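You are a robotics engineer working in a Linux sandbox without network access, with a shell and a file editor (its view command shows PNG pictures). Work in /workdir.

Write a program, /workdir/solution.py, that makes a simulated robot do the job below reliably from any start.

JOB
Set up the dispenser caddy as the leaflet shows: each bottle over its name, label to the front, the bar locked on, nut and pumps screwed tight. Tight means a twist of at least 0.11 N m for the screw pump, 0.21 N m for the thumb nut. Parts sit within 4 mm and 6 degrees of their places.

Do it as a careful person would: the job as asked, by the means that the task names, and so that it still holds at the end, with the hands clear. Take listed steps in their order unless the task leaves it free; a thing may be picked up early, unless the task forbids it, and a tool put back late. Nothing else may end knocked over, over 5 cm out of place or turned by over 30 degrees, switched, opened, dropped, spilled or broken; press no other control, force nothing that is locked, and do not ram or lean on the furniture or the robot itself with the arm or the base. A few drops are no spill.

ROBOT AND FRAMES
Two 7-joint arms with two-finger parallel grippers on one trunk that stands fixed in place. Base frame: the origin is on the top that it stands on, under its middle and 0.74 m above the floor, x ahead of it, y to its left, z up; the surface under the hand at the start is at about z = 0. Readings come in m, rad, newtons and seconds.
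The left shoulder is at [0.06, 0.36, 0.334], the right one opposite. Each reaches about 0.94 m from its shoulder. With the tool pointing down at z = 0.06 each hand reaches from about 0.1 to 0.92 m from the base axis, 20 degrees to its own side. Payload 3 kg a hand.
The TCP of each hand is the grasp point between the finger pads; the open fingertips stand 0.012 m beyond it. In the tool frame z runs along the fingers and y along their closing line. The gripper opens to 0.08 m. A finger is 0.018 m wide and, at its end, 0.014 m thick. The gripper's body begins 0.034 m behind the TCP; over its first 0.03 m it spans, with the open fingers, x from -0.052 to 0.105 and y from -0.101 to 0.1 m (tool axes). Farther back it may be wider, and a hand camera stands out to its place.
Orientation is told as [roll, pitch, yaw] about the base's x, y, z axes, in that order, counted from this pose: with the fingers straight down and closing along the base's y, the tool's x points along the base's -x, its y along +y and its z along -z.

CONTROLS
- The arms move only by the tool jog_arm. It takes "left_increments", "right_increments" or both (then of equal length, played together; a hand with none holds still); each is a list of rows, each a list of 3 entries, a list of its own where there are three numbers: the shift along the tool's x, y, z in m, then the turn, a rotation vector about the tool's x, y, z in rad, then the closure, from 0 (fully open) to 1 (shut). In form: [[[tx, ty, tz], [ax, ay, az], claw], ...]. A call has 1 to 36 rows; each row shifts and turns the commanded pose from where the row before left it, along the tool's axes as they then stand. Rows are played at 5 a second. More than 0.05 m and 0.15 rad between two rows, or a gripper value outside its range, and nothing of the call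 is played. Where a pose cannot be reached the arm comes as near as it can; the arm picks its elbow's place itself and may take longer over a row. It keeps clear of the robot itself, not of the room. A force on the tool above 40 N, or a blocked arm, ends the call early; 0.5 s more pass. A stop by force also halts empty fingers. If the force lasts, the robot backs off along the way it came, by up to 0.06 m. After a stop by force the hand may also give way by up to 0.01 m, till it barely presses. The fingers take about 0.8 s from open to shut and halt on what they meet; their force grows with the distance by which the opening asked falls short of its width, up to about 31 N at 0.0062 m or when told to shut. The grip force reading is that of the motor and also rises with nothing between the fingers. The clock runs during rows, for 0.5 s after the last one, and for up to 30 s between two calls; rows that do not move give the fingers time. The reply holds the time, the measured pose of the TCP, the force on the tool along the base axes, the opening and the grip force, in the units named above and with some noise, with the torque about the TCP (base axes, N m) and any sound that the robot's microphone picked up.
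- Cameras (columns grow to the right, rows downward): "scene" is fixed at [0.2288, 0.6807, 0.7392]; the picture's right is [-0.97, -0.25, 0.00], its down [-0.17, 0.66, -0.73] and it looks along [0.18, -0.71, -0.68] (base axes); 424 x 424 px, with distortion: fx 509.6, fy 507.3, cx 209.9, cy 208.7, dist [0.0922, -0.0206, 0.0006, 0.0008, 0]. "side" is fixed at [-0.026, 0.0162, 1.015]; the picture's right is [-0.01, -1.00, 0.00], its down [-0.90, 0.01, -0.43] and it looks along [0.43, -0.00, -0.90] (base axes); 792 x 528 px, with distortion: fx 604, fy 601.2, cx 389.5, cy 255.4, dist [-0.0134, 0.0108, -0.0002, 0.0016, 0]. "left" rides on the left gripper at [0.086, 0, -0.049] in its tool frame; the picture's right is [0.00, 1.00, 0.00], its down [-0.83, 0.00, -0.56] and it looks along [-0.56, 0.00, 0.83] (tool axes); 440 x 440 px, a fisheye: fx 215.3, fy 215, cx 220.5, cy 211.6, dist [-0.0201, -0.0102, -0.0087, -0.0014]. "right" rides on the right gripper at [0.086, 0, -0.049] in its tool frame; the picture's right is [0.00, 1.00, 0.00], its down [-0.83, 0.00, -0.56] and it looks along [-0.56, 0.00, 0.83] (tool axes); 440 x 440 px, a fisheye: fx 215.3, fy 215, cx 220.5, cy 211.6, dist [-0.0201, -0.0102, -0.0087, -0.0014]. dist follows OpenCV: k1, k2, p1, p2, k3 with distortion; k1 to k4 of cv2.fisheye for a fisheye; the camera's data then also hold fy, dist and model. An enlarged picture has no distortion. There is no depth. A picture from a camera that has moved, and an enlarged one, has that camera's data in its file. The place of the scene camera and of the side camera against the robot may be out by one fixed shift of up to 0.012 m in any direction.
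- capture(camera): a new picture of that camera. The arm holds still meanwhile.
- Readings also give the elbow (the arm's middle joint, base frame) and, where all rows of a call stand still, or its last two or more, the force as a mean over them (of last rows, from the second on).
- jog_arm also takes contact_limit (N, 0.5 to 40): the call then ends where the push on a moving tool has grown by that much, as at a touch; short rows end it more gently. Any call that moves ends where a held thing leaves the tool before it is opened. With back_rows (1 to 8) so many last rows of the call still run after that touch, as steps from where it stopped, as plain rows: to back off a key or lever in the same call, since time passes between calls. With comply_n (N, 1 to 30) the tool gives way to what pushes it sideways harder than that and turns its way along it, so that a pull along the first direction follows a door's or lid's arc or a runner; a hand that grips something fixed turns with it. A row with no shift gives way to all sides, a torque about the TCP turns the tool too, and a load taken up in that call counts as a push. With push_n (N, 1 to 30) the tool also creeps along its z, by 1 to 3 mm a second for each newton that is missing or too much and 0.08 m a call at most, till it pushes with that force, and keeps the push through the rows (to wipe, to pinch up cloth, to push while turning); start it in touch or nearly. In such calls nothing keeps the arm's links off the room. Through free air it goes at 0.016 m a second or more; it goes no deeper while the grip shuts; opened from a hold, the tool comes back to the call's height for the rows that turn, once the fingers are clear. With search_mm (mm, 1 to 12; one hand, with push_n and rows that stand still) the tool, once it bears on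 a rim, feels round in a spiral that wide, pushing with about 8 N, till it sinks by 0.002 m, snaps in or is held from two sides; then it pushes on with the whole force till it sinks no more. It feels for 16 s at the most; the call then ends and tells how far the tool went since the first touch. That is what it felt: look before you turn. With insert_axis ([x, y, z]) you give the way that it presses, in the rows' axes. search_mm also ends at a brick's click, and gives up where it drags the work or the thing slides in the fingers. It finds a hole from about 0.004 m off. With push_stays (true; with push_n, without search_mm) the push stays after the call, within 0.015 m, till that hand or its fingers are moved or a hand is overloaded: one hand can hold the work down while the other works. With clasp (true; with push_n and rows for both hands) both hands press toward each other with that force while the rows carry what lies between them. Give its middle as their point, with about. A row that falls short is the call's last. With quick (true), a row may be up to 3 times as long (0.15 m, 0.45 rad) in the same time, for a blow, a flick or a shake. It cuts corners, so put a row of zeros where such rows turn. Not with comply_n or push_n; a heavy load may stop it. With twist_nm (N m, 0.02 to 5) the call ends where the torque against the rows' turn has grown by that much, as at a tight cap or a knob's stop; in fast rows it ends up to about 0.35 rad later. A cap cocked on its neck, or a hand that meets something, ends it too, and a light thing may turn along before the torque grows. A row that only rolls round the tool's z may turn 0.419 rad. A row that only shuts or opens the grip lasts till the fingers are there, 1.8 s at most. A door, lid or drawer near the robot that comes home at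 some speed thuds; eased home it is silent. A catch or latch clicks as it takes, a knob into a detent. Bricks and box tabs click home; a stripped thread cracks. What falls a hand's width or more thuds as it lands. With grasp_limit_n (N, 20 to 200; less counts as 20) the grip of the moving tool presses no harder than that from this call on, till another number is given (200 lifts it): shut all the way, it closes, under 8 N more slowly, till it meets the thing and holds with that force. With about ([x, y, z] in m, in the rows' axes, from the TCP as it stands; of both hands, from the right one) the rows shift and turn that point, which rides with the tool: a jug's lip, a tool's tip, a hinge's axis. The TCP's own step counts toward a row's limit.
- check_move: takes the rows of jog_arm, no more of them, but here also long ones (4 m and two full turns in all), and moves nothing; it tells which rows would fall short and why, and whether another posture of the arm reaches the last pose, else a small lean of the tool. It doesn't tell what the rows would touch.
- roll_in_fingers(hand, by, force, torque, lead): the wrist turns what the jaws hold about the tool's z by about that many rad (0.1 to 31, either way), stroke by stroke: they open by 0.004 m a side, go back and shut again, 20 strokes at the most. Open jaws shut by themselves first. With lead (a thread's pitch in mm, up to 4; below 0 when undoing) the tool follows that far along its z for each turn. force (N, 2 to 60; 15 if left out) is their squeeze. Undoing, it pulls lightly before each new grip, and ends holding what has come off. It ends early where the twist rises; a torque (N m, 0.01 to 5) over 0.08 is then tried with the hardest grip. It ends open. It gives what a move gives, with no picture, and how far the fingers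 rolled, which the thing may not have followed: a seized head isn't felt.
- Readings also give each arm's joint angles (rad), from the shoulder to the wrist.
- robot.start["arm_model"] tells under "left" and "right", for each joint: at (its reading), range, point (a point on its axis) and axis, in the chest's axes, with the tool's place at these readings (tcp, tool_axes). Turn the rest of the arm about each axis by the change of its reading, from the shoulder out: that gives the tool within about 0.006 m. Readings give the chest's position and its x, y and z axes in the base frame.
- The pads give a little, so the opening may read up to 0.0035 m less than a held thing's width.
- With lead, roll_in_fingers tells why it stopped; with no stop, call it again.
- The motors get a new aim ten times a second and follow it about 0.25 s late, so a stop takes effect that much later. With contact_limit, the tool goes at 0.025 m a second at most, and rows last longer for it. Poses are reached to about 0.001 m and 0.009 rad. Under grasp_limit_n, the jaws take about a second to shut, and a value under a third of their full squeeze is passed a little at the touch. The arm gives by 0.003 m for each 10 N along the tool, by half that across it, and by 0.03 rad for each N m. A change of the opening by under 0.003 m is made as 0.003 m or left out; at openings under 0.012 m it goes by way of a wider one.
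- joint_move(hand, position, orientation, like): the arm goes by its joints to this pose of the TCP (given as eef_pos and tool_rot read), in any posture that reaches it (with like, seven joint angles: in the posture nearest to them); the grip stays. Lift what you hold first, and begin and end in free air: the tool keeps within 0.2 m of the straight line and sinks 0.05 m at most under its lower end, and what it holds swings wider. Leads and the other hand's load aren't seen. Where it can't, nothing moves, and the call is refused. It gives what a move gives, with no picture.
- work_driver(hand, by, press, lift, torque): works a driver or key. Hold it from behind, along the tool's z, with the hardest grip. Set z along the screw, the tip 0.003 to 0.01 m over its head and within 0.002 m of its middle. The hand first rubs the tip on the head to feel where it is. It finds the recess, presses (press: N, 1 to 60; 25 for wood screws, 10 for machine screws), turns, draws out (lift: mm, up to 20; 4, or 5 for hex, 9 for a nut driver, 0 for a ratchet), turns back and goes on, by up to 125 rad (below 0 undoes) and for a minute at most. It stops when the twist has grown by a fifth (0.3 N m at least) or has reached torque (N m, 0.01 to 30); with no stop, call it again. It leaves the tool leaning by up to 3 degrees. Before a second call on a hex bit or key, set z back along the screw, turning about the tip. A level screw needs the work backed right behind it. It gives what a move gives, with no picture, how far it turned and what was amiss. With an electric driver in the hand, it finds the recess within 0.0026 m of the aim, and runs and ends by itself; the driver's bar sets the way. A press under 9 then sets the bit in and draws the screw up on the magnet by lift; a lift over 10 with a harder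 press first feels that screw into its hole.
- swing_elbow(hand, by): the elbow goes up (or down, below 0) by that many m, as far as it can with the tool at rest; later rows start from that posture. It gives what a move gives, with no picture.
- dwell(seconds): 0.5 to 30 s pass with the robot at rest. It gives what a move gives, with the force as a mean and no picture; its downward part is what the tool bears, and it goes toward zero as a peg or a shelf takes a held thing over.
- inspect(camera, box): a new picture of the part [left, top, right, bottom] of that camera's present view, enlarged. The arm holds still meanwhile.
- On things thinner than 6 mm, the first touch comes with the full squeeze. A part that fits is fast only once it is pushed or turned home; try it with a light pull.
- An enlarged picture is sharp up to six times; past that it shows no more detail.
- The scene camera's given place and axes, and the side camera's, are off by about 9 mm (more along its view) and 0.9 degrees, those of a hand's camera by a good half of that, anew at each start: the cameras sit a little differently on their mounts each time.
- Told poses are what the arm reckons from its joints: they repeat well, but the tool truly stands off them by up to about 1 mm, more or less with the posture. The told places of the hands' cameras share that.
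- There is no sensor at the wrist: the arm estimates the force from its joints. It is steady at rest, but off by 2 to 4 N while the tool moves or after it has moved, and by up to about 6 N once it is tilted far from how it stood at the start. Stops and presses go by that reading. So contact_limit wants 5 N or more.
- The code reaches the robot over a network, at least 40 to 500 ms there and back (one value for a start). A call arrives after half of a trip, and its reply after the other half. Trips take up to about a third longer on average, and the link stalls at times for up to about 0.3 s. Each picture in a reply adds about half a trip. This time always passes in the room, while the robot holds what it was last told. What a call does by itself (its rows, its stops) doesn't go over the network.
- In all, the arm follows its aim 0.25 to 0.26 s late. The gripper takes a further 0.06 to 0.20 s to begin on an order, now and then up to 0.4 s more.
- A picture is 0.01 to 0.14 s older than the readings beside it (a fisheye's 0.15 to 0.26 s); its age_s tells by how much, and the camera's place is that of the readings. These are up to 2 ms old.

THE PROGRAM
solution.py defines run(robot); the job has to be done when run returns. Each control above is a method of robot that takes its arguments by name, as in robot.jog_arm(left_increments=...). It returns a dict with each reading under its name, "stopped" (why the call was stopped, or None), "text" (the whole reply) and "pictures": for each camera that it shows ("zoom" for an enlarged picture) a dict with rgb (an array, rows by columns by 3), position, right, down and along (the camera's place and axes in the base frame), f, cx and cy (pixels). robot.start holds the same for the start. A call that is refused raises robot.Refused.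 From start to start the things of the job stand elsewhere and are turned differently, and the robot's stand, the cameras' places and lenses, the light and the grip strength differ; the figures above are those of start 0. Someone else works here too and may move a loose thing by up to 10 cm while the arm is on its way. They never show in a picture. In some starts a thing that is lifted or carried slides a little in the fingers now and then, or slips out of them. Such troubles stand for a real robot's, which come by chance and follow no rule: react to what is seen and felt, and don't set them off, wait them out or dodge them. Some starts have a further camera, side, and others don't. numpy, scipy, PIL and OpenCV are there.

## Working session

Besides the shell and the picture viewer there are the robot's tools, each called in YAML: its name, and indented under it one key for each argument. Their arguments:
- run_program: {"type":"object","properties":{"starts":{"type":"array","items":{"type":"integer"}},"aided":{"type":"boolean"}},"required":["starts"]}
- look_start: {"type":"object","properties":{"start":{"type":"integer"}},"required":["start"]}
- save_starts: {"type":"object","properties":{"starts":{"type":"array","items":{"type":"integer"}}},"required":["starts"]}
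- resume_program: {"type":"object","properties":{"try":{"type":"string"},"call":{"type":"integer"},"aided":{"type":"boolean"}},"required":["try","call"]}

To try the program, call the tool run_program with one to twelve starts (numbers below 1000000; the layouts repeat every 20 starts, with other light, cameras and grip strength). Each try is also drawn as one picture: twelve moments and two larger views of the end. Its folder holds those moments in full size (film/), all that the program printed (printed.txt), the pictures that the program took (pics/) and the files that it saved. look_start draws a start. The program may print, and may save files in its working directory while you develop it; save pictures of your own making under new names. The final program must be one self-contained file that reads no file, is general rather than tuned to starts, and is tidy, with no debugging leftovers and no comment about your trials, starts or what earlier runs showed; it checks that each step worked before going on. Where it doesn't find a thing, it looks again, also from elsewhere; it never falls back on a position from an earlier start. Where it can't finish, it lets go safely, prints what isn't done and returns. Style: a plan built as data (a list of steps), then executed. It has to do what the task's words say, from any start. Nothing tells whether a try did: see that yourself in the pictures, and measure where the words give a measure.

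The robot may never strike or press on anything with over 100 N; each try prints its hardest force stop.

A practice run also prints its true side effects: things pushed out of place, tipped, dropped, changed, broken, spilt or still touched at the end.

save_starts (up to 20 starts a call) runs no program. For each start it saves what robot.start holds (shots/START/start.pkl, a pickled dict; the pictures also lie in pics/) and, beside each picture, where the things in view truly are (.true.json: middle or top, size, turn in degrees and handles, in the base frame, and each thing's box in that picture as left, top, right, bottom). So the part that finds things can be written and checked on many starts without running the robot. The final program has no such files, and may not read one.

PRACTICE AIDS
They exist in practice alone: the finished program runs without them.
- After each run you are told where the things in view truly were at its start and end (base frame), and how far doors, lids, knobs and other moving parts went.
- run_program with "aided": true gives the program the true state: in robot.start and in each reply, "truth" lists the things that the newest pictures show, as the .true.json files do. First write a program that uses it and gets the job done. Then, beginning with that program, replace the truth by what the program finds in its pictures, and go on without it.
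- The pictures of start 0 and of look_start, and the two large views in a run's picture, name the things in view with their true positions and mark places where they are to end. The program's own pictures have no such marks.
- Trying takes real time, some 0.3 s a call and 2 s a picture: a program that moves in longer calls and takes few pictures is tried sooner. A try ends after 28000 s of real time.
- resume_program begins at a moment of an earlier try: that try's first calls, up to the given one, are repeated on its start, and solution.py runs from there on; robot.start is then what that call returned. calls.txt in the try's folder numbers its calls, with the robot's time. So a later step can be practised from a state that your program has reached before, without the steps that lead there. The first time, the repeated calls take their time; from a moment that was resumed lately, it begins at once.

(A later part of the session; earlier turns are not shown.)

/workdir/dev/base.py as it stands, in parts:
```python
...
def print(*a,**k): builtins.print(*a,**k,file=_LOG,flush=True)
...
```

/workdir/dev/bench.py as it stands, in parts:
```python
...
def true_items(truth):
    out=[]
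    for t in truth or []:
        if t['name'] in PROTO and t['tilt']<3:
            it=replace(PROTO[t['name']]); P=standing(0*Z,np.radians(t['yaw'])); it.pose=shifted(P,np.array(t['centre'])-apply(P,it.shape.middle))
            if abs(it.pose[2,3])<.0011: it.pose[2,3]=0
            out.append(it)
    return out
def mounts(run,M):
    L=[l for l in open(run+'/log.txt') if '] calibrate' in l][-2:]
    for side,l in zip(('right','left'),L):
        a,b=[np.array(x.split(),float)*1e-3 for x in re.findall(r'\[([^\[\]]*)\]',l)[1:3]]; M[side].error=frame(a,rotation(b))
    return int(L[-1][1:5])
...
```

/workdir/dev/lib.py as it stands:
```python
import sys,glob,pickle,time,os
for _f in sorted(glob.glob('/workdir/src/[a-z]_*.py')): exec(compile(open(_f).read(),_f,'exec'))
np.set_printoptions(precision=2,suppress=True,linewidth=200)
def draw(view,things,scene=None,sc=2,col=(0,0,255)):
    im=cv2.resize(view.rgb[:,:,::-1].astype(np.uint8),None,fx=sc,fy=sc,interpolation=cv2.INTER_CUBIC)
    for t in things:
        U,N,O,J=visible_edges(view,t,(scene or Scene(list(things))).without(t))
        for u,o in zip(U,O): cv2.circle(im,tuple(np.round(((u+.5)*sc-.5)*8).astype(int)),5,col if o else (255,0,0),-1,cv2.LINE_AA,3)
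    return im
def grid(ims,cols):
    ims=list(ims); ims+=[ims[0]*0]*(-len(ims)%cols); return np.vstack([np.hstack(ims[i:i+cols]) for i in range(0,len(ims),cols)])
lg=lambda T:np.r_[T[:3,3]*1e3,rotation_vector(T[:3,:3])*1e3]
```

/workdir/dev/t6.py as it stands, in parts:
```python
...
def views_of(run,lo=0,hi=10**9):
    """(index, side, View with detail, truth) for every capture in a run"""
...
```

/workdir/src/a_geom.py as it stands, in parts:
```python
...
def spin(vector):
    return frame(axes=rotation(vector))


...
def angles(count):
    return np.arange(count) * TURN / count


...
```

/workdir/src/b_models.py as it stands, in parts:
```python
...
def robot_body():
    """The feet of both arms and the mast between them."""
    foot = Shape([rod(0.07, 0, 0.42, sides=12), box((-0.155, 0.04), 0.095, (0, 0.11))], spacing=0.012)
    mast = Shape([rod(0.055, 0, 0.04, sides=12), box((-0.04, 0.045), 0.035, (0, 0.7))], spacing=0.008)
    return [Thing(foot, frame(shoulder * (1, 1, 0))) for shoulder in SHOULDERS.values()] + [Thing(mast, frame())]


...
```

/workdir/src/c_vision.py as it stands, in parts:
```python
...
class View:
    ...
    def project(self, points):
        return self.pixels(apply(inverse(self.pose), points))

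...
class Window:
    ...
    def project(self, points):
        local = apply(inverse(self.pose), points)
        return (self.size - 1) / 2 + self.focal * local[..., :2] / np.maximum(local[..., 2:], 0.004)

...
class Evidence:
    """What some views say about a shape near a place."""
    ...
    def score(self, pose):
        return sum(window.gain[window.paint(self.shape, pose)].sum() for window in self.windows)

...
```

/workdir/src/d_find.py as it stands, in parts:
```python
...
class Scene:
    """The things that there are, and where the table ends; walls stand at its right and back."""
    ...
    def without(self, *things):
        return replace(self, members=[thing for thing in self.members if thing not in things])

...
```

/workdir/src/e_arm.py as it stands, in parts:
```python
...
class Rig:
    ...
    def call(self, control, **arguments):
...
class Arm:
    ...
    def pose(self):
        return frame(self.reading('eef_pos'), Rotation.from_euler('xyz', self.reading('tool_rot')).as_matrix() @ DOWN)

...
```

View /workdir/runs/027_start5/film.png

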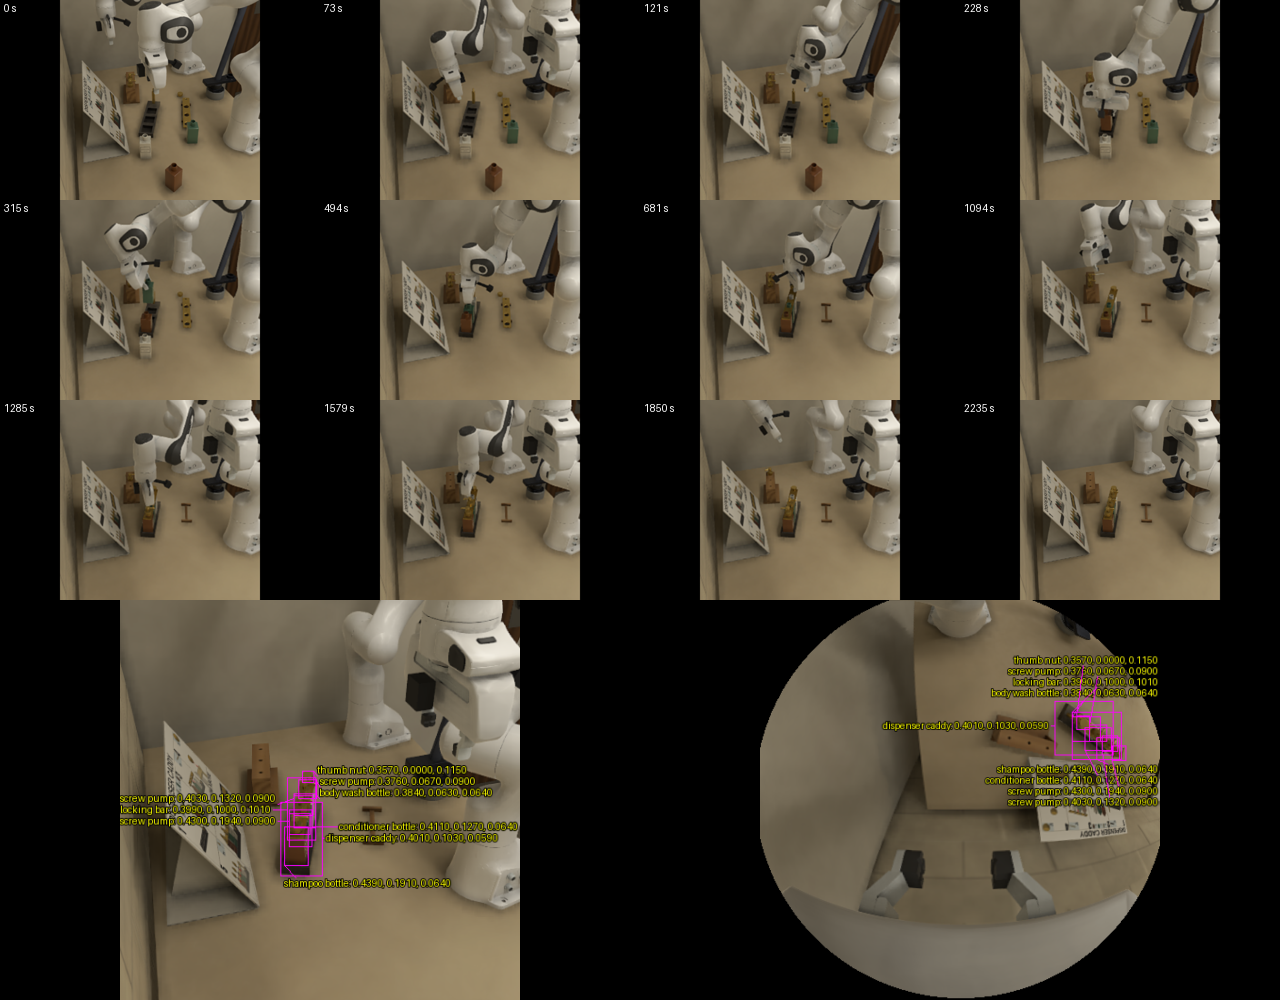

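```bash
cd /workdir/runs && tail -n 42 027_start5/log.txt | cut -c1-190 | grep -v "refit .*bottle"; echo; echo 13; grep -n -A12 "PICK nut" 027_start13/log.txt | cut -c1-190 | head -24; grep -B4 -A1 REFUSED 027_start13/log.txt | cut -c1-190; echo 9;  grep -A10 "PICK bar" 027_start9/log.txt | cut -c1-190 | head -20; echo 3; grep -B2 -A1 REFUSED 027_start3/log.txt | cut -c1-190 | head -12
```

```text
[ 870  1795 1779]    > jog_arm r [0.4347, -0.2305, 0.114] [-0.6, 2.4, 4.1] stopped in row 23 (right hand): CONTACT
[ 891  1837 1797]  confirm caddy False s-0.26 o0.66 [400.6 103.7   0. ] y-112 t0.0 err[-0.4  0.7  0. ] dy1 T0
[ 891  1837 1799]  confirm pump False s-0.87 o0.25 [ 435.1 -221.6  196.9] y109 t0.2 err[ -0.3   0.3 102.4] dy2 T0
[ 891  1837 1802]  locate caddy v4 s-0.24 o0.59 sc-31 [401.5 106.8   0. ] y-114 t0.0 err[0.5 3.8 0. ] dy-1 T0
[ 891  1837 1807]  locate pump v4 s0.56 o0.65 sc16 [ 432.8 -219.5   94. ] y108 t0.0 err[-2.5  2.3 -0.5] dy1 T0
[ 902  1861 1822]  locate caddy v2 s0.66 o0.46 sc47 [388.5  97.9  -0. ] y67 t0.0 err[-12.5  -5.1  -0. ] dy-180 T0
[ 902  1861 1827]  locate pump v2 s0.40 o0.58 sc12 [437.3 190.9 109. ] y74 t0.3 err[-0.9  0.3 -0.5] dy3 T0
[ 910  1878 1835]  refit pump s0.29 o0.64 d [ 0.1  1.2 -0.6] [ 0.   0.  -3.1] [437.5 192.  108.4] y71 t0.0 err[-0.8  1.  -1.1] dy-0 T0
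[ 916  1896 1857] TURN pump right 3.14 {'s': np.float64(9.32), 'c': np.float64(12.64)}
[ 922  1904 1862]  refit pump s-0.04 o0.62 d [ 0.4 -1.1 -0.2] [ 0.  -0.   4.8] [438.4 191.4 106.6] y-104 t0.1 err[-0.5  0.6 -1.9] dy0 T0
[ 931  1917 1869]  refit pump s0.35 o0.63 d [-1.   0.6  0.5] [ 0.   0.  -0.3] [437.5 192.1 107.1] y-104 t0.0 err[-1.5  1.3 -1.4] dy-0 T0
[ 937  1931 1880] TURN pump right 0.74 {'s': np.float64(12.38), 'c': np.float64(12.64)}
[ 943  1939 1886]  refit pump s0.31 o0.62 d [0.2 1.4 0.1] [-0.   0.  35.1] [438.5 192.9 106.9] y-111 t0.2 err[-0.1  1.3 -1.6] dy-1 T0
[ 943  1939 1886] ## done: screw a pump tight on the shampoo
[ 956  1957 1900]  locate pump v2 s0.58 o0.58 sc27 [ 434.8 -219.9   94. ] y103 t0.0 err[-0.2  1.1 -0.5] dy-4 T0
[ 959  1957 1905] PICK pump right spot[ 0.   0.  18.5] z[ 0.  0. -1.] x[0. 1. 0.] out [  0.   0. 108.]
[ 965  1973 1909]  refit pump s0.67 o0.48 d [-0.3 -1.   0. ] [0.  0.  5.2] [ 434.5 -220.9   94. ] y108 t0.0 err[-0.7  0.9 -0.5] dy1 T0
[ 976  1994 1925]  refit pump s0.28 o0.70 d [-1.4  1.1 -0. ] [0.2 0.5 2.7] [379.9  62.4 221.8] y-109 t0.7 err[-0.9  0.5  0.4] dy4 T0
[ 980  2002 1933]  refit pump s0.72 o0.74 d [ 0.1 -0.1 -1.6] [-1.6 -3.6 -1.4] [383.3  64.1 130.3] y-113 t3.8 err[-0.   0.2 -1.8] dy2 T0
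[ 984  2007 1941]    > jog_arm r [0.3856, 0.062, 0.1328] [0.8, -1.1, 1.5] stopped in row 21 (right hand): CONTACT
[ 984  2012 1941] SET pump True z -1.0 on body wash bottle
[ 999  2035 1961]  locate pump v2 s0.28 o0.60 sc9 [382.6  63.4 113. ] y-113 t1.4 err[-0.5 -0.3 -1.7] dy-0 T0
[1007  2049 1968]  refit pump s0.40 o0.60 d [ 0.2  0.6 -0.1] [0.  0.  0.1] [382.8  63.9 113. ] y-113 t0.0 err[-0.7  0.5 -1.5] dy-0 T0
[1013  2067 1989] TURN pump right 3.14 {'s': np.float64(12.51), 'c': np.float64(12.64)}
[1019  2076 1998]  refit pump s0.36 o0.51 d [-0.   0.3 -0.3] [-0.  -0.   0.4] [383.1  63.  111.3] y67 t0.2 err[-0.4  0.5 -1.3] dy0 T0
[1028  2088 2005]  refit pump s0.36 o0.68 d [-0.8  0.4  0.2] [0.  0.  0.1] [382.4  63.4 111.4] y67 t0.0 err[-1.2  0.9 -1.1] dy0 T0
[1032  2104 2025] TURN pump right 3.14 {'s': np.float64(12.51), 'c': np.float64(12.64), 'b': np.float64(3.13)}
[1038  2112 2030]  refit pump s0.38 o0.58 d [0.3 0.4 0.3] [ 0.  -0.   0.8] [383.4  63.2 110.1] y-112 t0.2 err[-0.2  0.6 -1.4] dy1 T0
[1047  2125 2037]  refit pump s0.35 o0.59 d [-0.8  0.4 -0.3] [ 0.   0.  -1.3] [382.6  63.6 109.9] y-113 t0.0 err[-0.9  1.2 -1.6] dy-0 T0
[1053  2144 2057] TURN pump right 3.14 {'s': np.float64(12.51), 'c': np.float64(12.64), 'b': np.float64(6.26)}
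[1059  2152 2064]  refit pump s0.29 o0.50 d [0.3 0.6 0.4] [-0.  -0.   0.5] [382.9  63.  108.9] y67 t0.4 err[ 0.4  0.5 -0.6] dy0 T0
[1068  2165 2070]  refit pump s0.29 o0.68 d [-0.6  0.2 -0.5] [0.  0.  0.1] [382.2  63.2 108.4] y67 t0.0 err[-0.3  0.7 -1.1] dy0 T0
[1074  2184 2093] TURN pump right 3.14 {'s': np.float64(12.51), 'c': np.float64(12.64), 'b': np.float64(9.4)}
[1080  2193 2099]  refit pump s0.31 o0.55 d [ 0.2  0.7 -0.6] [0.  0.  0.3] [384.1  63.3 106.6] y-112 t0.3 err[ 0.6  0.8 -1.9] dy0 T0
[1089  2206 2106]  refit pump s0.38 o0.55 d [-1.2  0.3  0.1] [ 0.   0.  -0.9] [382.9  63.5 106.7] y-113 t0.0 err[-0.6  1.1 -1.8] dy-1 T0
[1095  2221 2119] TURN pump right 0.6 {'s': np.float64(12.51), 'c': np.float64(12.64), 'b': np.float64(12.53)}
[1101  2228 2125]  refit pump s0.37 o0.60 d [-0.7  1.5 -1.6] [-0.   0.  28.1] [382.   65.4 104.6] y-119 t0.3 err[-2.   2.8 -4. ] dy-1 T0
[1101  2228 2125] ## done: screw a pump tight on the body wash
[1103  2234 2127] ## done: check the finished caddy
[1103  2234 2127] END

13
88:[ 349   654  773] PICK nut right spot[ 0.6  0.3 16.9] z[-0.22 -0.13 -0.97] x[-0.84 -0.48  0.26] out [ 0.  0. 30.]
89-[ 356   670  779]  refit nut s0.77 o0.61 d [-1.1  0.7  0. ] [0. 0. 0.] [ 303.1 -215.3    0. ] y14 t0.0 err[-0.9 -0.3 -0.5] dy78 T0
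90-[ 363   682  788]    > jog_arm r [0.3027, -0.2144, 0.1303] [-1.3, 1.4, -1.2] stopped in row 4 (right hand): the held thing left the tool; the commanded pose is now the measured one
91-[ 363   684  788] ## trouble: the nut is not held as it should be
92-[ 384   719  818]  locate nut v4 s0.61 o0.75 sc9 [ 396.7 -314.4   21. ] y153 t180.0 err[-1.3 -1.4 -0.5] dy6 T180
93-[ 396   746  837]  locate nut v2 s0.75 o0.63 sc13 [ 398.2 -313.9   21. ] y-76 t180.0 err[ 0.2 -0.9 -0.5] dy137 T180
94-[ 396   746  839] ## trouble: there is no way to take the nut and put it down
95-[ 424   800  877]  locate nut v2 s0.75 o0.65 sc13 [ 398.4 -313.8   21. ] y-135 t180.0 err[ 0.4 -0.8 -0.5] dy78 T180
96-[ 424   800  879] ## trouble: there is no way to take the nut and put it down
97-[ 452   856  920]  locate nut v2 s0.76 o0.61 sc13 [ 397.8 -314.    21. ] y93 t180.0 err[-0.2 -1.  -0.5] dy-54 T180
98-[ 452   856  921] ## trouble: there is no way to take the nut and put it down
99-[ 480   913  960]  locate nut v2 s0.76 o0.62 sc13 [ 398.1 -313.9   21. ] y48 t180.0 err[ 0.1 -0.9 -0.5] dy-99 T180
100-[ 480   913  961] ## trouble: there is no way to take the nut and put it down
[ 138   288  456]  label False [None, None, None, None, None, None, 2.3, 2.6, 2.1, 4.9, None, 5.4] [212.8 262.4   0. ] y167 t0.0 err[-1.2 -2.6  0. ] dy-88 T0
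[ 143   296  467]  locate conditioner bottle v4 s0.61 o0.66 sc100 [212.8 262.6   0. ] y165 t0.0 err[-1.2 -2.4  0. ] dy-90 T0
[ 143   296  467]  label False [None, None, None, None, None, None, None, None, 2.3, 2.6, 2.1, None, 5.0, None, 5.4, 5.4] [212.8 262.6   0. ] y165 t0.0 err[-1.2 -2.4  0. ] dy-90 T0
[ 146   296  472] PICK conditioner bottle right spot[-0.6  0.  87.4] z[ 0.26 -0.   -0.97] x[ 0.97 -0.    0.26] out [ 0.  0. 30.]
[ 149   308  473] REFUSED joint_move it found no way there; nothing moved
[ 149   308  473] ## trouble: joint_move was refused: it found no way there; nothing moved
9
[ 285   455  620] PICK bar left spot[ 3.5  0.  13.2] z[ 0.26  0.   -0.97] x[-0.97  0.   -0.26] out [ 0.  0. 30.]
[ 294   466  626]  refit bar s0.86 o0.83 d [-0.8 -0.3  0. ] [ 0.   0.  -0.5] [170.9 -71.4  12. ] y-61 t0.0 err[-0.1 -0.4  0. ] dy0 T0
[ 307   484  640]  refit bar s-0.36 o0.68 d [0.5 0.4 0.5] [0.6 0.  0.1] [421.4 -52.4 148.9] y-118 t0.9 err[0.4 0.6 0.9] dy-0 T0
[ 307   484  640] ## trouble: the bar is not where it was
[ 309   486  647]    > jog_arm l [0.4206, -0.0561, 0.0905] [-0.5, 2.0, -0.1] stopped in row 21 (left hand): CONTACT
[ 330   518  668]  confirm bar False s-0.68 o0.36 [421.1 -52.8 168.3] y-118 t0.3 err[ -1.9   0.1 168.3] dy1 T0
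[ 330   518  682]  locate bar v4 s0.82 o0.86 sc106 [419.  -51.6   0. ] y-118 t0.0 err[-4.   1.4  0. ] dy1 T0
[ 342   543  700]  locate bar v2 s0.86 o0.74 sc117 [424.4 -52.7   0. ] y-118 t0.0 err[1.4 0.3 0. ] dy1 T0
[ 342   543  701] ## trouble: there is no way to take the bar and put it down
[ 370   590  736]  locate bar v2 s0.84 o0.72 sc116 [424.4 -53.1   0. ] y-118 t0.0 err[ 1.4 -0.1  0. ] dy1 T0
[ 370   590  737] ## trouble: there is no way to take the bar and put it down
3
[  75   155  318]  label True [5.6, None, 75.2, None, None, None, None, 5.9] [288.5 409.8   0. ] y-164 t0.0 err[-0.5 -2.2  0. ] dy-1 T0
[  80   164  324] PICK shampoo bottle right spot[ 0.  0. 85.] z[-0.   -0.5  -0.87] x[ 0.    0.87 -0.5 ] out [ 0.  0. 30.]
[  85   169  327] REFUSED joint_move it found no way there; nothing moved
[  85   169  327] ## trouble: joint_move was refused: it found no way there; nothing moved
--
[ 238   387  523]  label True [70.1, None, None, 4.2, None, 6.2, 5.1, None] [288.4 413.   -1.3] y-163 t0.6 err[-0.2  1.3 -1.3] dy-0 T0
[ 244   396  530] PICK shampoo bottle right spot[ 0.   4.8 93.2] z[-0.   -0.5  -0.87] x[ 0.    0.87 -0.5 ] out [ 0.  0. 30.]
[ 249   402  533] REFUSED joint_move it found no way there; nothing moved
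[ 249   402  533] ## trouble: joint_move was refused: it found no way there; nothing moved
--
[ 279   449  570]  label True [82.9, None, None, None, None, 5.2, 5.3, None] [288.8 411.1  -1.3] y-172 t0.6 err[ 0.3 -0.7 -1.3] dy-9 T0
[ 284   457  575] PICK shampoo bottle right spot[ 0.   4.8 93.2] z[-0.   -0.5  -0.87] x[ 0.    0.87 -0.5 ] out [ 0.  0. 30.]
```

```bash
cd /workdir/runs && head -32 027_start18/log.txt | cut -c1-170 | grep -v "locate .* v4"; awk '/done: screw the nut/{f=1} f' 027_start18/log.txt | cut -c1-180 | head -75
```

```text
[  21    28   17] table 0.706 -0.618 0.78
[  42    83  195] calibrate 3.29 [-2.2  2.   7.8] [ 7.3 17.2 -8.5] [418.3  16.8   0. ] y-104 t0.0 err[-0.7  0.8  0. ] dy1 T0
[  42    83  195] ## trouble: the views of the right camera do not agree
[  74   138  232] table 0.706 -0.598 0.734
[  95   169  276] calibrate 0.92 [-0.3  2.   8.1] [7.6 9.4 0.1] [418.3  17.1   0. ] y-105 t0.0 err[-0.7  1.1  0. ] dy-0 T0
[ 119   206  306] calibrate 1.21 [-1.  -7.5 -3.9] [-4.6  2.   1.5] [419.   16.1   0. ] y-105 t0.0 err[-0.   0.1  0. ] dy-0 T0
[ 119   206  306] table 0.71 -0.602 0.732
[ 119   206  369] ## done: find the things on the table
[ 132   257  397]  locate shampoo bottle v2 s0.83 o0.76 sc81 [432.1 360.3  -0.9] y89 t0.3 err[-0.1 -0.  -0.9] dy180 T0
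[ 132   257  397]  label True [None, 69.0, None, 3.8, 3.2, None, 2.5, None] [432.1 360.3  -0.9] y-91 t0.3 err[-0.1 -0.  -0.9] dy-0 T0
[ 135   257  401] PICK shampoo bottle left spot[ 0.  0. 85.] z[ 0.  0. -1.] x[-1.  0.  0.] out [-0. -0. 30.]
[ 507  1029 1114] ## done: screw the nut tight
[ 518  1050 1130]  locate pump v2 s0.68 o0.55 sc31 [ 445.5 -265.1   94. ] y4 t0.0 err[ 8.1 -5.3 -0.5] dy71 T0
[ 521  1050 1135] PICK pump right spot[ 0.   0.  18.5] z[ 0.  0. -1.] x[ 0.5  -0.87  0.  ] out [  0.   0. 108.]
[ 527  1069 1140]  refit pump s0.69 o0.56 d [ 0.4 -0.4  0. ] [ 0.   0.  31.2] [ 445.9 -265.5   94. ] y35 t0.0 err[13.1 -4.  -0.5] dy102 T0
[ 539  1094 1162]  refit pump s-0.40 o0.69 d [-0.7  0.6 -0.2] [ 0.4 -0.1  4.2] [442.6 108.7 221.7] y-100 t0.5 err[-13.5  -5.5  -0.8] dy106 T0
[ 539  1094 1162] ## trouble: the pump is not where it was
[ 546  1104 1173]  refit pump s0.01 o0.63 d [-0.6 -0.  -0.1] [ 0.  -0.3  1.6] [ 445.1 -265.5  196.9] y25 t0.3 err[12.  -5.8 -0.6] dy104 T0
[ 546  1104 1173]  refit pump stand s0.64 o0.87 d [ 0.9 -0.1  0. ] [0.  0.  0.1] [ 446.3 -265.4    0. ] y113 t0.0 err[0.3 0.6 0. ] dy-180 T0
[ 550  1108 1179]  refit pump s0.06 o0.63 d [-0.   0.2  0.1] [ 0.1  0.1 -0.8] [ 446.1 -265.6  180.2] y23 t0.2 err[11.8 -6.  -0.3] dy103 T0
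[ 550  1108 1179]  refit pump stand s0.65 o0.85 d [0.1 0.2 0. ] [0. 0. 0.] [ 446.3 -265.3    0. ] y113 t0.0 err[0.3 0.7 0. ] dy-180 T0
[ 556  1129 1200]    > jog_arm r [0.4475, -0.2653, 0.1128] [0.7, 1.0, 0.8] stopped in row 18 (right hand): CONTACT
[ 556  1134 1200] SET pump True z -0.1 on pump stand
[ 577  1167 1218]  confirm caddy False s-0.26 o0.83 [418.4  17.    0. ] y-105 t0.0 err[-0.6  1.   0. ] dy-0 T0
[ 577  1167 1225]  locate caddy v4 s-0.29 o0.71 sc-35 [417.2  16.4   0. ] y75 t0.0 err[-1.8  0.4  0. ] dy180 T0
[ 588  1190 1240]  locate caddy v2 s0.14 o0.74 sc14 [419.4  17.1   0. ] y-106 t0.0 err[0.4 1.1 0. ] dy-1 T0
[ 588  1190 1246]  locate pump v2 s0.60 o0.55 sc28 [ 420.1 -206.4   94. ] y-77 t0.0 err[-0.8  0.5 -0.5] dy-2 T0
[ 591  1190 1253] PICK pump right spot[ 0.   0.  18.5] z[ 0.  0. -1.] x[0.5  0.87 0.  ] out [  0.   0. 108.]
[ 597  1212 1259]  refit pump s0.64 o0.60 d [ 0.5 -0.4  0. ] [0.  0.  1.5] [ 420.7 -206.8   94. ] y-75 t0.0 err[-0.2 -0.1 -0.5] dy-0 T0
[ 608  1230 1277]  refit pump s0.09 o0.70 d [-0.9  0.1 -0.4] [ 0.5  0.2 -3.2] [421.6  39.5 221.7] y-111 t0.6 err[-1.   1.1  0.3] dy-3 T0
[ 608  1230 1277]  refit conditioner bottle s0.70 o0.76 d [ 3.4 -0.8  0. ] [0.  0.  3.7] [425.8  38.6   8. ] y-105 t0.0 err[ 0.8 -1.4  0. ] dy0 T0
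[ 612  1238 1286]  refit pump s0.38 o0.71 d [ 0.  -0.3 -1.1] [-2.9 -3.6  0.1] [425.8  37.6 130.7] y-105 t4.6 err[ 0.1 -0.  -1.4] dy-4 T1
[ 612  1238 1286]  refit conditioner bottle s0.87 o0.87 d [-1.6  2.2  0. ] [ 0.  0. -1.] [424.2  40.8   8. ] y-106 t0.0 err[-0.8  0.8  0. ] dy-1 T0
[ 616  1243 1296]    > jog_arm r [0.4255, 0.0403, 0.1318] [0.6, 3.0, 0.5] stopped in row 20 (right hand): CONTACT
[ 616  1248 1296] SET pump True z -1.1 on conditioner bottle
[ 631  1269 1315]  locate pump v2 s0.36 o0.45 sc12 [418.3  43.3 108. ] y-103 t0.0 err[-6.7  2.4 -6.5] dy-1 T0
[ 634  1269 1323] PICK pump right spot[ 0.  0. 16.] z[ 0.  0. -1.] x[0.5  0.87 0.  ] out [  0.   0. 108.]
[ 640  1286 1327]  refit pump s0.53 o0.57 d [ 3.4 -0.3  0. ] [ 0.   0.  -1.2] [421.7  43.  108. ] y-104 t0.0 err[-3.2  2.2 -6.5] dy-2 T0
[ 652  1305 1344]  refit pump s0.13 o0.69 d [-1.3  0.5  2.9] [ 0.1 -0.3 -2.9] [422.   41.7 225.2] y-109 t0.0 err[-3.7  3.7 -3.3] dy-5 T0
[ 652  1305 1344]  refit conditioner bottle s0.69 o0.77 d [ 0.3 -1.9  0. ] [ 0.   0.  -0.3] [423.5  39.5   8. ] y-106 t0.0 err[ 0.5 -1.5  0. ] dy-1 T0
[ 656  1313 1353]  refit pump s0.43 o0.61 d [ 0.1  0.1 -0.4] [1.5 1.6 0.3] [423.2  40.  131.6] y-106 t2.2 err[-4.1  4.1 -3.6] dy-5 T0
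[ 656  1313 1353]  refit conditioner bottle s0.84 o0.86 d [-1.   1.5  0. ] [0.  0.  0.9] [422.4  41.    8. ] y-105 t0.0 err[-0.6  0.   0. ] dy-0 T0
[ 660  1318 1364]    > jog_arm r [0.4238, 0.0407, 0.1306] [2.0, 2.2, -0.2] stopped in row 19 (right hand): CONTACT
[ 664  1325 1370]  refit pump s0.51 o0.65 d [ 0.3 -0.5  0.7] [-0.1 -0.1 -0.3] [422.9  40.3 132.9] y-106 t0.2 err[-4.   3.7 -2.6] dy-6 T2
[ 664  1325 1370]  refit conditioner bottle s0.84 o0.88 d [ 0.1 -0.   0. ] [ 0.  0. -0.] [422.6  41.    8. ] y-105 t0.0 err[-0.4 -0.   0. ] dy-0 T0
[ 668  1330 1382]    > jog_arm r [0.4249, 0.0419, 0.1307] [-0.6, 2.6, 0.4] stopped in row 18 (right hand): CONTACT
[ 672  1337 1388]  refit pump s0.49 o0.68 d [ 0.6 -0.4  0.6] [-1.3 -1.3  1.6] [424.9  40.4 132.5] y-103 t1.9 err[-2.6  2.1 -2.2] dy-3 T2
[ 672  1337 1388]  refit conditioner bottle s0.86 o0.87 d [ 0.4 -0.1  0. ] [0.  0.  0.1] [423.   40.9   8. ] y-105 t0.0 err[-1.  -0.1  0. ] dy-0 T0
[ 676  1341 1398]    > jog_arm r [0.4224, 0.0437, 0.1243] [2.2, 2.0, 0.2] stopped in row 22 (right hand): CONTACT
[ 676  1346 1398] SET pump True z -2.3 on conditioner bottle
[ 691  1367 1417]  locate pump v2 s0.34 o0.44 sc11 [418.2  43.7 108. ] y-102 t0.0 err[-6.8  2.7 -6.5] dy-1 T0
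[ 694  1367 1424] PICK pump right spot[ 0.  0. 16.] z[ 0.  0. -1.] x[-0. -1.  0.] out [  0.   0. 108.]
[ 700  1388 1429]  refit pump s0.06 o0.38 d [ 8.7 -2.6  0. ] [ 0.   0.  -9.6] [426.9  41.1 108. ] y-112 t0.0 err[ 2.4  1.5 -6.5] dy-11 T0
[ 700  1388 1429] ## trouble: the pump is not where it was
[ 718  1416 1445]  confirm caddy False s-0.26 o0.81 [417.  17.   0.] y-105 t0.0 err[-1.  1.  0.] dy0 T0
[ 718  1416 1450]  locate caddy v4 s-0.28 o0.72 sc-34 [416.2  16.4   0. ] y75 t0.0 err[-1.8  0.4  0. ] dy-180 T0
[ 729  1439 1464]  locate caddy v2 s0.23 o0.52 sc7 [407.3  40.    0. ] y-98 t0.0 err[-10.7  24.    0. ] dy7 T0
[ 729  1439 1469]  locate pump v2 s0.67 o0.57 sc32 [ 470.7 -324.2   94. ] y-57 t0.0 err[-1.  -0.2 -0.5] dy2 T0
[ 732  1439 1474] PICK pump right spot[ 0.6 -1.1 20.8] z[-0.13  0.22 -0.97] x[ 0.48 -0.84 -0.26] out [  0.   0. 108.]
[ 738  1457 1479]  refit pump s0.70 o0.63 d [-0.1 -0.2  0. ] [0.  0.  1.4] [ 470.6 -324.3   94. ] y-55 t0.0 err[-1.  -0.6 -0.5] dy4 T0
[ 750  1479 1497]  refit pump s-0.50 o0.49 d [0.7 0.7 1.7] [ 0.2 -0.2  2. ] [404.9 -27.7 223.8] y-109 t0.4 err[-2.8 -0.6  7.3] dy5 T3
[ 750  1479 1497] ## trouble: the pump is not where it was
[ 757  1489 1507]  refit pump s-0.23 o0.52 d [-1.2  0.9 -0.5] [ 1.  -0.2  8.4] [ 469.8 -324.1  196.5] y-28 t0.9 err[ 0.5 -2.9  4.8] dy12 T3
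[ 757  1489 1507]  refit pump stand s0.72 o0.78 d [ 0.4 -0.4  0. ] [ 0.   0.  -0.2] [ 445.7 -265.6    0. ] y113 t0.0 err[-0.3  0.4  0. ] dy-180 T0
[ 761  1494 1512]  refit pump s-0.29 o0.54 d [-0.3 -0.4 -0.7] [ 1.6 -0.4  1.3] [ 470.6 -326.2  179.3] y-36 t1.9 err[ 0.4 -3.1  4.5] dy13 T2
[ 762  1494 1515]    > jog_arm r [0.4714, -0.3271, 0.1208] [3.2, 3.3, 0.4] stopped in row 18 (right hand): CONTACT
[ 784  1532 1537]  confirm pump False s-0.80 o0.22 [ 470.9 -325.8  180. ] y-37 t0.2 err[ 0.4 -2.  85.5] dy12 T0
[ 784  1532 1542]  locate pump v4 s0.54 o0.64 sc12 [ 468.6 -324.3   94. ] y-50 t0.0 err[-3.4  0.8 -0.5] dy-1 T0
[ 795  1557 1560]  locate pump v2 s0.63 o0.61 sc32 [ 446.6 -264.6   94. ] y-78 t0.0 err[-0.4  0.5 -0.5] dy1 T0
[ 798  1557 1565] PICK pump right spot[ 0.   0.  18.5] z[ 0.  0. -1.] x[0.5  0.87 0.  ] out [  0.   0. 108.]
[ 804  1577 1570]  refit pump s0.62 o0.60 d [ 0.6 -0.6  0. ] [ 0.   0.  -1.9] [ 447.2 -265.1   94. ] y-80 t0.0 err[ 0.1  0.2 -0.5] dy-1 T0
[ 816  1597 1587]  refit pump s0.13 o0.70 d [-1.1 -0.3  0.2] [ 0.3  0.2 -6.1] [438.  106.1 222.1] y-111 t0.3 err[-0.7  1.5 -0.4] dy-7 T0
[ 816  1597 1588]  refit shampoo bottle s0.73 o0.78 d [ 1.9 -0.   0. ] [ 0.   0.  -0.1] [441.1 107.1   8. ] y-105 t0.0 err[ 0.1 -1.9  0. ] dy0 T0
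[ 820  1606 1596]  refit pump s0.38 o0.63 d [ 0.3 -0.2 -0.2] [-0.9 -1.2 -1.7] [441.3 107.5 132.7] y-107 t1.2 err[-0.1  0.9  0. ] dy-9 T0
[ 820  1606 1596]  refit shampoo bottle s0.78 o0.86 d [-1.   1.6  0. ] [ 0.   0.  -0.4] [440.1 108.7   8. ] y-105 t0.0 err[-0.9 -0.3  0. ] dy-0 T0
[ 824  1616 1605] SET pump True z -0.3 on shampoo bottle
[ 839  1636 1623]  locate pump v2 s0.32 o0.54 sc12 [438.8 109.  113.6] y-96 t4.3 err[-3.7 -0.2 -0.2] dy1 T0
[ 842  1636 1630] PICK pump right spot[ 0.  0. 16.] z[ 0.  0. -1.] x[ 0.5  -0.87  0.  ] out [  8.   2. 108.]
[ 848  1656 1635]  refit pump s-0.11 o0.61 d [-1.6 -0.5 -0. ] [ 0.   0.  -1.5] [437.2 108.6 113.6] y-97 t4.3 err[-5.2 -0.4 -0.2] dy-0 T0
[ 859  1674 1652]  refit pump s-0.29 o0.57 d [2.  0.5 0.5] [ 0.2 -0.9 -0.7] [446.1 109.3 222.9] y-99 t1.0 err[-2.6 -0.2  0.3] dy-1 T5
[ 859  1674 1652] ## trouble: the pump is not where it was
[ 866  1682 1662]  refit pump s0.17 o0.70 d [-0.5  3.   0.1] [ 3.3 -0.9  5.6] [ 445.4 -261.4  197. ] y-31 t3.7 err[-0.1 -1.1 -0. ] dy6 T6
[ 866  1682 1662]  refit pump stand s0.81 o0.83 d [ 0.1 -0.5  0. ] [ 0.   0.  -0.2] [ 445.7 -265.3    0. ] y113 t0.0 err[-0.3 -0.3  0. ] dy179 T0
[ 870  1687 1668]  refit pump s0.11 o0.73 d [-0.1  0.2  0.4] [ 0.1 -0.2  0.5] [ 445.3 -265.6  181. ] y-36 t0.1 err[-0.2 -1.1  0.6] dy7 T2
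[ 870  1687 1668]  refit pump stand s0.80 o0.81 d [-0.1  0.3  0. ] [ 0.  0. -0.] [ 445.5 -265.     0. ] y113 t0.0 err[-0.5  0.   0. ] dy179 T0
[ 876  1708 1690]    > jog_arm r [0.4462, -0.266, 0.1098] [3.0, 0.3, 0.9] stopped in row 20 (right hand): CONTACT
```

```bash
cd /workdir/dev && cat t6.py bench.py && sed -n '510,530p' ../runs/027_start18/calls.txt | cut -c1-120; ls ../runs/027_start18 ../runs/027_start18/pics | head -20; du -sh ../runs; df -h /workdir | tail -1
```

```text
import sys; sys.path.insert(0,'/workdir/dev')
exec(open('/workdir/dev/lib.py').read())
import harness
def views_of(run,lo=0,hi=10**9):
    """(index, side, View with detail, truth) for every capture in a run"""
    R=list(harness.records(run+'/calls.pkl')); M={'left':Mount(),'right':Mount()}
    class Rb: start=R[0][2]
    rig=Rig(Rb); out=[]
    for i,(n,k,r) in enumerate(R):
        if 'refused' in r: continue
        rig.readings.update(r)
        if not lo<=i<=hi: continue
        if n=='capture':
            v=View(harness.unpack(r)['pictures'][k['camera']],M[k['camera']],[t for a in rig.arms.values() for t in a.body()])
            v.i,v.side,v.truth,v.hand,v.opening=i,k['camera'],r.get('truth'),rig.arms[k['camera']].pose,rig.arms[k['camera']].opening; out.append(v)
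        if n=='inspect' and out: out[-1].detail=View(harness.unpack(r)['pictures']['zoom'],out[-1].mount,out[-1].screens)
    return out,M
if __name__=='__main__':
    V,M=views_of('runs/024_start13',26,218)
    V=[v for v in V if v.detail]
    print([(v.i,v.side[0]) for v in V])
    M['right'].error=frame(np.array([.3,-.5,6.6])*1e-3,rotation(np.array([3.3,5.3,4.7])*1e-3))
    M['left'].error=frame(np.array([3.7,-.2,-4])*1e-3,rotation(np.array([11.3,9.5,.3])*1e-3))
    c=Item(caddy_shape(),standing((.3997,.004,0),np.radians(-119.7))); ims=[]
    for v in V[:4]+V[8:12]:
        f=settle(c.shape,c.pose,[v],Scene(robot_body()),freedom(.003,.02))
        print(v.i,v.side,v.detail.size,f.support,f.outline,step_between(c.pose,f.pose,c.middle)*1e3)
        ims.append(cv2.resize(draw(v.detail,[Thing(c.shape,f.pose)],sc=1),(480,480),interpolation=cv2.INTER_AREA))
    cv2.imwrite('v/a.png',grid(ims,4))
import sys,re; sys.path.insert(0,'/workdir/dev')
import t6
from t6 import *
MAKE={'dispenser caddy':lambda:Item(caddy_shape(),name='caddy'),'pump stand':lambda:Item(stand_shape(),name='stand'),'leaflet':lambda:Item(leaflet_shape(),name='leaflet'),
 'shampoo bottle':lambda:make_bottle('shampoo','brown'),'conditioner bottle':lambda:make_bottle('conditioner','green'),'body wash bottle':lambda:make_bottle('body wash','white'),'locking bar':make_bar,'thumb nut':make_nut,'screw pump':make_pump}
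PROTO={k:f() for k,f in MAKE.items()}
def true_items(truth):
    out=[]
    for t in truth or []:
        if t['name'] in PROTO and t['tilt']<3:
            it=replace(PROTO[t['name']]); P=standing(0*Z,np.radians(t['yaw'])); it.pose=shifted(P,np.array(t['centre'])-apply(P,it.shape.middle))
            if abs(it.pose[2,3])<.0011: it.pose[2,3]=0
            out.append(it)
    return out
def mounts(run,M):
    L=[l for l in open(run+'/log.txt') if '] calibrate' in l][-2:]
    for side,l in zip(('right','left'),L):
        a,b=[np.array(x.split(),float)*1e-3 for x in re.findall(r'\[([^\[\]]*)\]',l)[1:3]]; M[side].error=frame(a,rotation(b))
    return int(L[-1][1:5])
if __name__=='__main__':
    run=sys.argv[1]; V,M=views_of(run); n0=mounts(run,M); rng=np.random.default_rng(0); out=[]; body=robot_body()
    for v in V:
        if not v.detail or v.i<n0: continue
        items=true_items(v.truth); sc=Scene(body+items,.7,-.6,.72)
        for it in items:
            if it.name=='leaflet' or v.detail.sees(apply(it.pose,it.shape.skin[::7]),sc.without(it).things).mean()<.15 or np.linalg.norm(it.middle-v.eye)>.35: continue
            others=sc.without(it)
            for rep in range(2):
                p0=nudged(it.pose,np.r_[rng.normal(size=2)*.0018,0,0,0,rng.normal()*.004/it.shape.radius/2],it.middle)
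                ev=Evidence(it.shape,it.middle,[v],others); c=[]
                starts=[p0,ev.climb(p0,RESTING)[1]]
                for s in starts:
                    th=Thing(it.shape,s); o,inf=fit_edges(th,[v],others,RESTING)
                    c.append(dict(err=step_between(it.pose,th.pose,it.middle),d=step_between(p0,th.pose,it.middle),o=o,sup=ev.support(th.pose),inf=inf))
                out.append(dict(i=v.i,side=v.side,name=it.name,r=it.shape.radius,c=c,held=np.linalg.norm(it.middle-v.hand[:3,3])<.06))
    pickle.dump(out,open('/tmp/bench_%s.pkl'%os.path.basename(run),'wb')); print(len(out))
510 1040.6 s joint_move
511 1041.9 s dwell
512 1042.1 s capture
513 1042.5 s inspect
514 1043.2 s check_move
515 1048.5 s joint_move
516 1049.9 s dwell
517 1050.2 s capture
518 1050.5 s inspect
519 1058.8 s check_move
520 1059.0 s check_move
521 1059.3 s check_move
522 1060.7 s jog_arm
523 1062.0 s dwell
524 1067.5 s joint_move
525 1068.8 s dwell
526 1069.2 s capture
527 1069.6 s inspect
528 1075.6 s jog_arm
529 1076.8 s jog_arm
530 1077.9 s jog_arm
../runs/027_start18:
calls.pkl
calls.txt
film
film.png
log.txt
pics
printed.txt
solution.py

../runs/027_start18/pics:
000_left.json
000_left.png
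000_right.json
000_right.png
000_scene.json
000_scene.png
000_side.json
000_side.png
009_left.json
896M	../runs
/dev/vda        252G  2.4G   79G   3% /
```

```bash
cd /workdir/dev && cat > show.py <<'EOF'
"""show.py RUN call... : zoom pictures (with true things drawn) -> v/a.png ; -r raw"""
import sys; sys.path.insert(0,'/workdir/dev')
from bench import *
A=sys.argv[1:]; raw='-r' in A; mark='-m' in A; A=[a for a in A if a[0]!='-']; run='/workdir/runs/'+A[0]; C=list(map(int,A[1:])); V,M=views_of(run,min(C)-6,max(C)+2); mounts(run,M); ims=[]
for c in C:
    v=max((v for v in V if v.i<=c),key=lambda v:v.i); w=v if raw or not v.detail else v.detail
    im=draw(w,[t for t in true_items(v.truth) if t.name!='leaflet'] if mark else [],sc=1); im=cv2.resize(im,(400,400),interpolation=cv2.INTER_AREA); cv2.putText(im,f'{v.i}{v.side[0]}',(3,14),0,.5,(0,255,255)); ims.append(im)
cv2.imwrite('/workdir/dev/v/a.png',grid(ims,min(4,len(ims))))
EOF
python3 show.py 027_start18 512 517 526 538 625 630 639 749
```

```text
(no output)
```

View /workdir/dev/v/a.png

```text
The path /workdir/dev/v/a.png does not exist. Please provide a valid path.
```

```bash
cd /workdir/dev && ls v | head -3; ls -d v; mkdir -p v; python3 show.py 027_start18 512 517 526 538 625 630 639 749; ls -la v/a.png
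```

```text
-rw-r--r-- 1 agent agent 1814249 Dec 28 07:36 v/a.pngls: cannot access 'v': No such file or directory
ls: cannot access 'v': No such file or directory
```

View /workdir/dev/v/a.png

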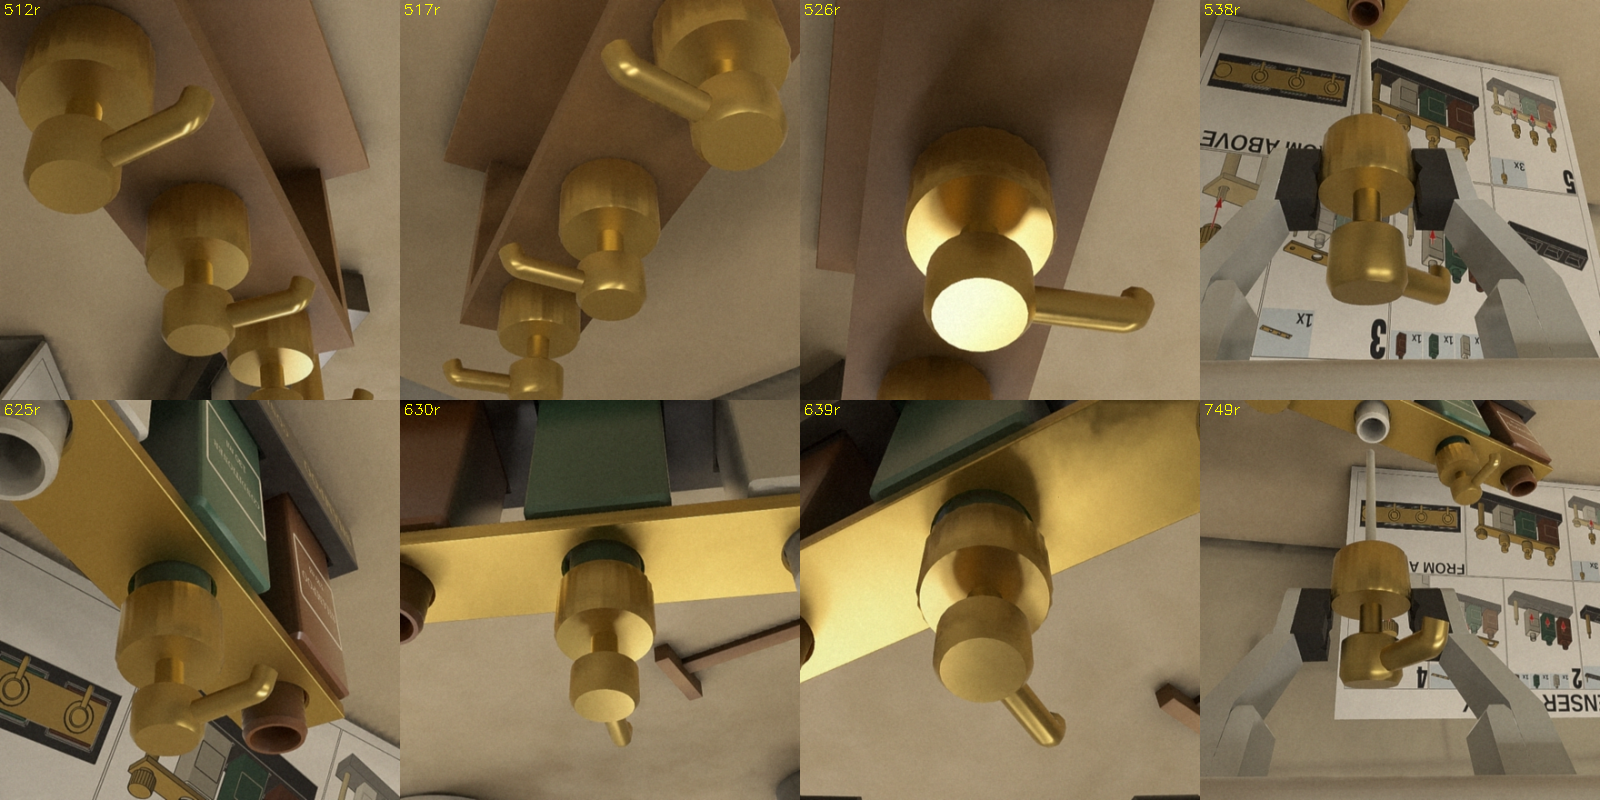

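```bash
cd /workdir/dev && cat > /tmp/r.py <<'EOF'
import sys; sys.path.insert(0,'/workdir/dev')
from bench import *
run='/workdir/runs/027_start18'; V,M=views_of(run,505,518); mounts(run,M)
V=[v for v in V if v.i in(512,517)]; items=true_items(V[-1].truth); sc=Scene(robot_body()+items,.7,-.6,.72)
p=min((i for i in items if i.name=='pump'),key=lambda i:abs(i.pose[1,3]+.266)); o=sc.without(p)
ev=Evidence(p.shape,p.middle,V,o,.05)
print(p.pose[:3,3],[round(float(ev.score(p.pose@spin(a*Z)))*1e4,1) for a in angles(24)])
ims=[]
for w,v in zip(ev.windows,V):
    ims+=[cv2.resize(np.dstack([(w.fresh[...,0]*.5+.5)*255]*3).astype(np.uint8),(400,400),interpolation=0)]
    m=v.detail; 
    px=v.project(p.corners).mean(0).astype(int); c=v.materials
    im=np.dstack([c['table'],c['brass'],c['wood']])[max(px[1]-60,0):px[1]+60,px[0]-60:px[0]+60]; ims.append(cv2.resize((im*255).astype(np.uint8),(400,400),interpolation=0))
cv2.imwrite('v/a.png',grid(ims,4))
EOF
python3 /tmp/r.py; grep "locate pump" ../runs/027_start18/log.txt | head -6 | cut -c1-150
```

```text
[ 0.45 -0.27  0.09] [31.5, 29.1, 27.7, 29.5, 30.3, 30.1, 28.1, 25.4, 24.8, 23.9, 23.6, 23.1, 22.9, 23.0, 23.4, 23.7, 24.5, 25.7, 28.4, 29.9, 30.0, 29.4, 27.8, 30.2]
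[  21    28   47]  locate pump stand v4 s0.70 o0.60 sc234 [ 449.2 -267.5   -0. ] y-67 t0.0 err[ 3.2 -1.5 -0. ] dy-0 T0
[  21    28  118]  locate pump v4 s0.49 o0.59 sc14 [ 421.  -211.6   94. ] y-76 t0.0 err[ 0.1 -4.9 -0.5] dy-1 T0
[  21    28  133]  locate pump v4 s0.51 o0.59 sc14 [ 446.6 -269.5   94. ] y-62 t0.0 err[ 0.5 -4.8 -0.5] dy5 T0
[  21    28  152]  locate pump v4 s0.51 o0.56 sc12 [ 471.9 -330.8   94. ] y-58 t0.0 err[ 0.1 -6.7 -0.5] dy1 T0
[ 119   206  320]  locate pump stand v4 s0.71 o0.75 sc244 [ 442.9 -265.8    0. ] y113 t0.0 err[-3.1  0.2  0. ] dy-180 T0
[ 119   206  354]  locate pump v4 s0.55 o0.57 sc16 [ 444.4 -266.5   94. ] y20 t0.0 err[ 9.5 -6.1 -0.5] dy87 T0
```

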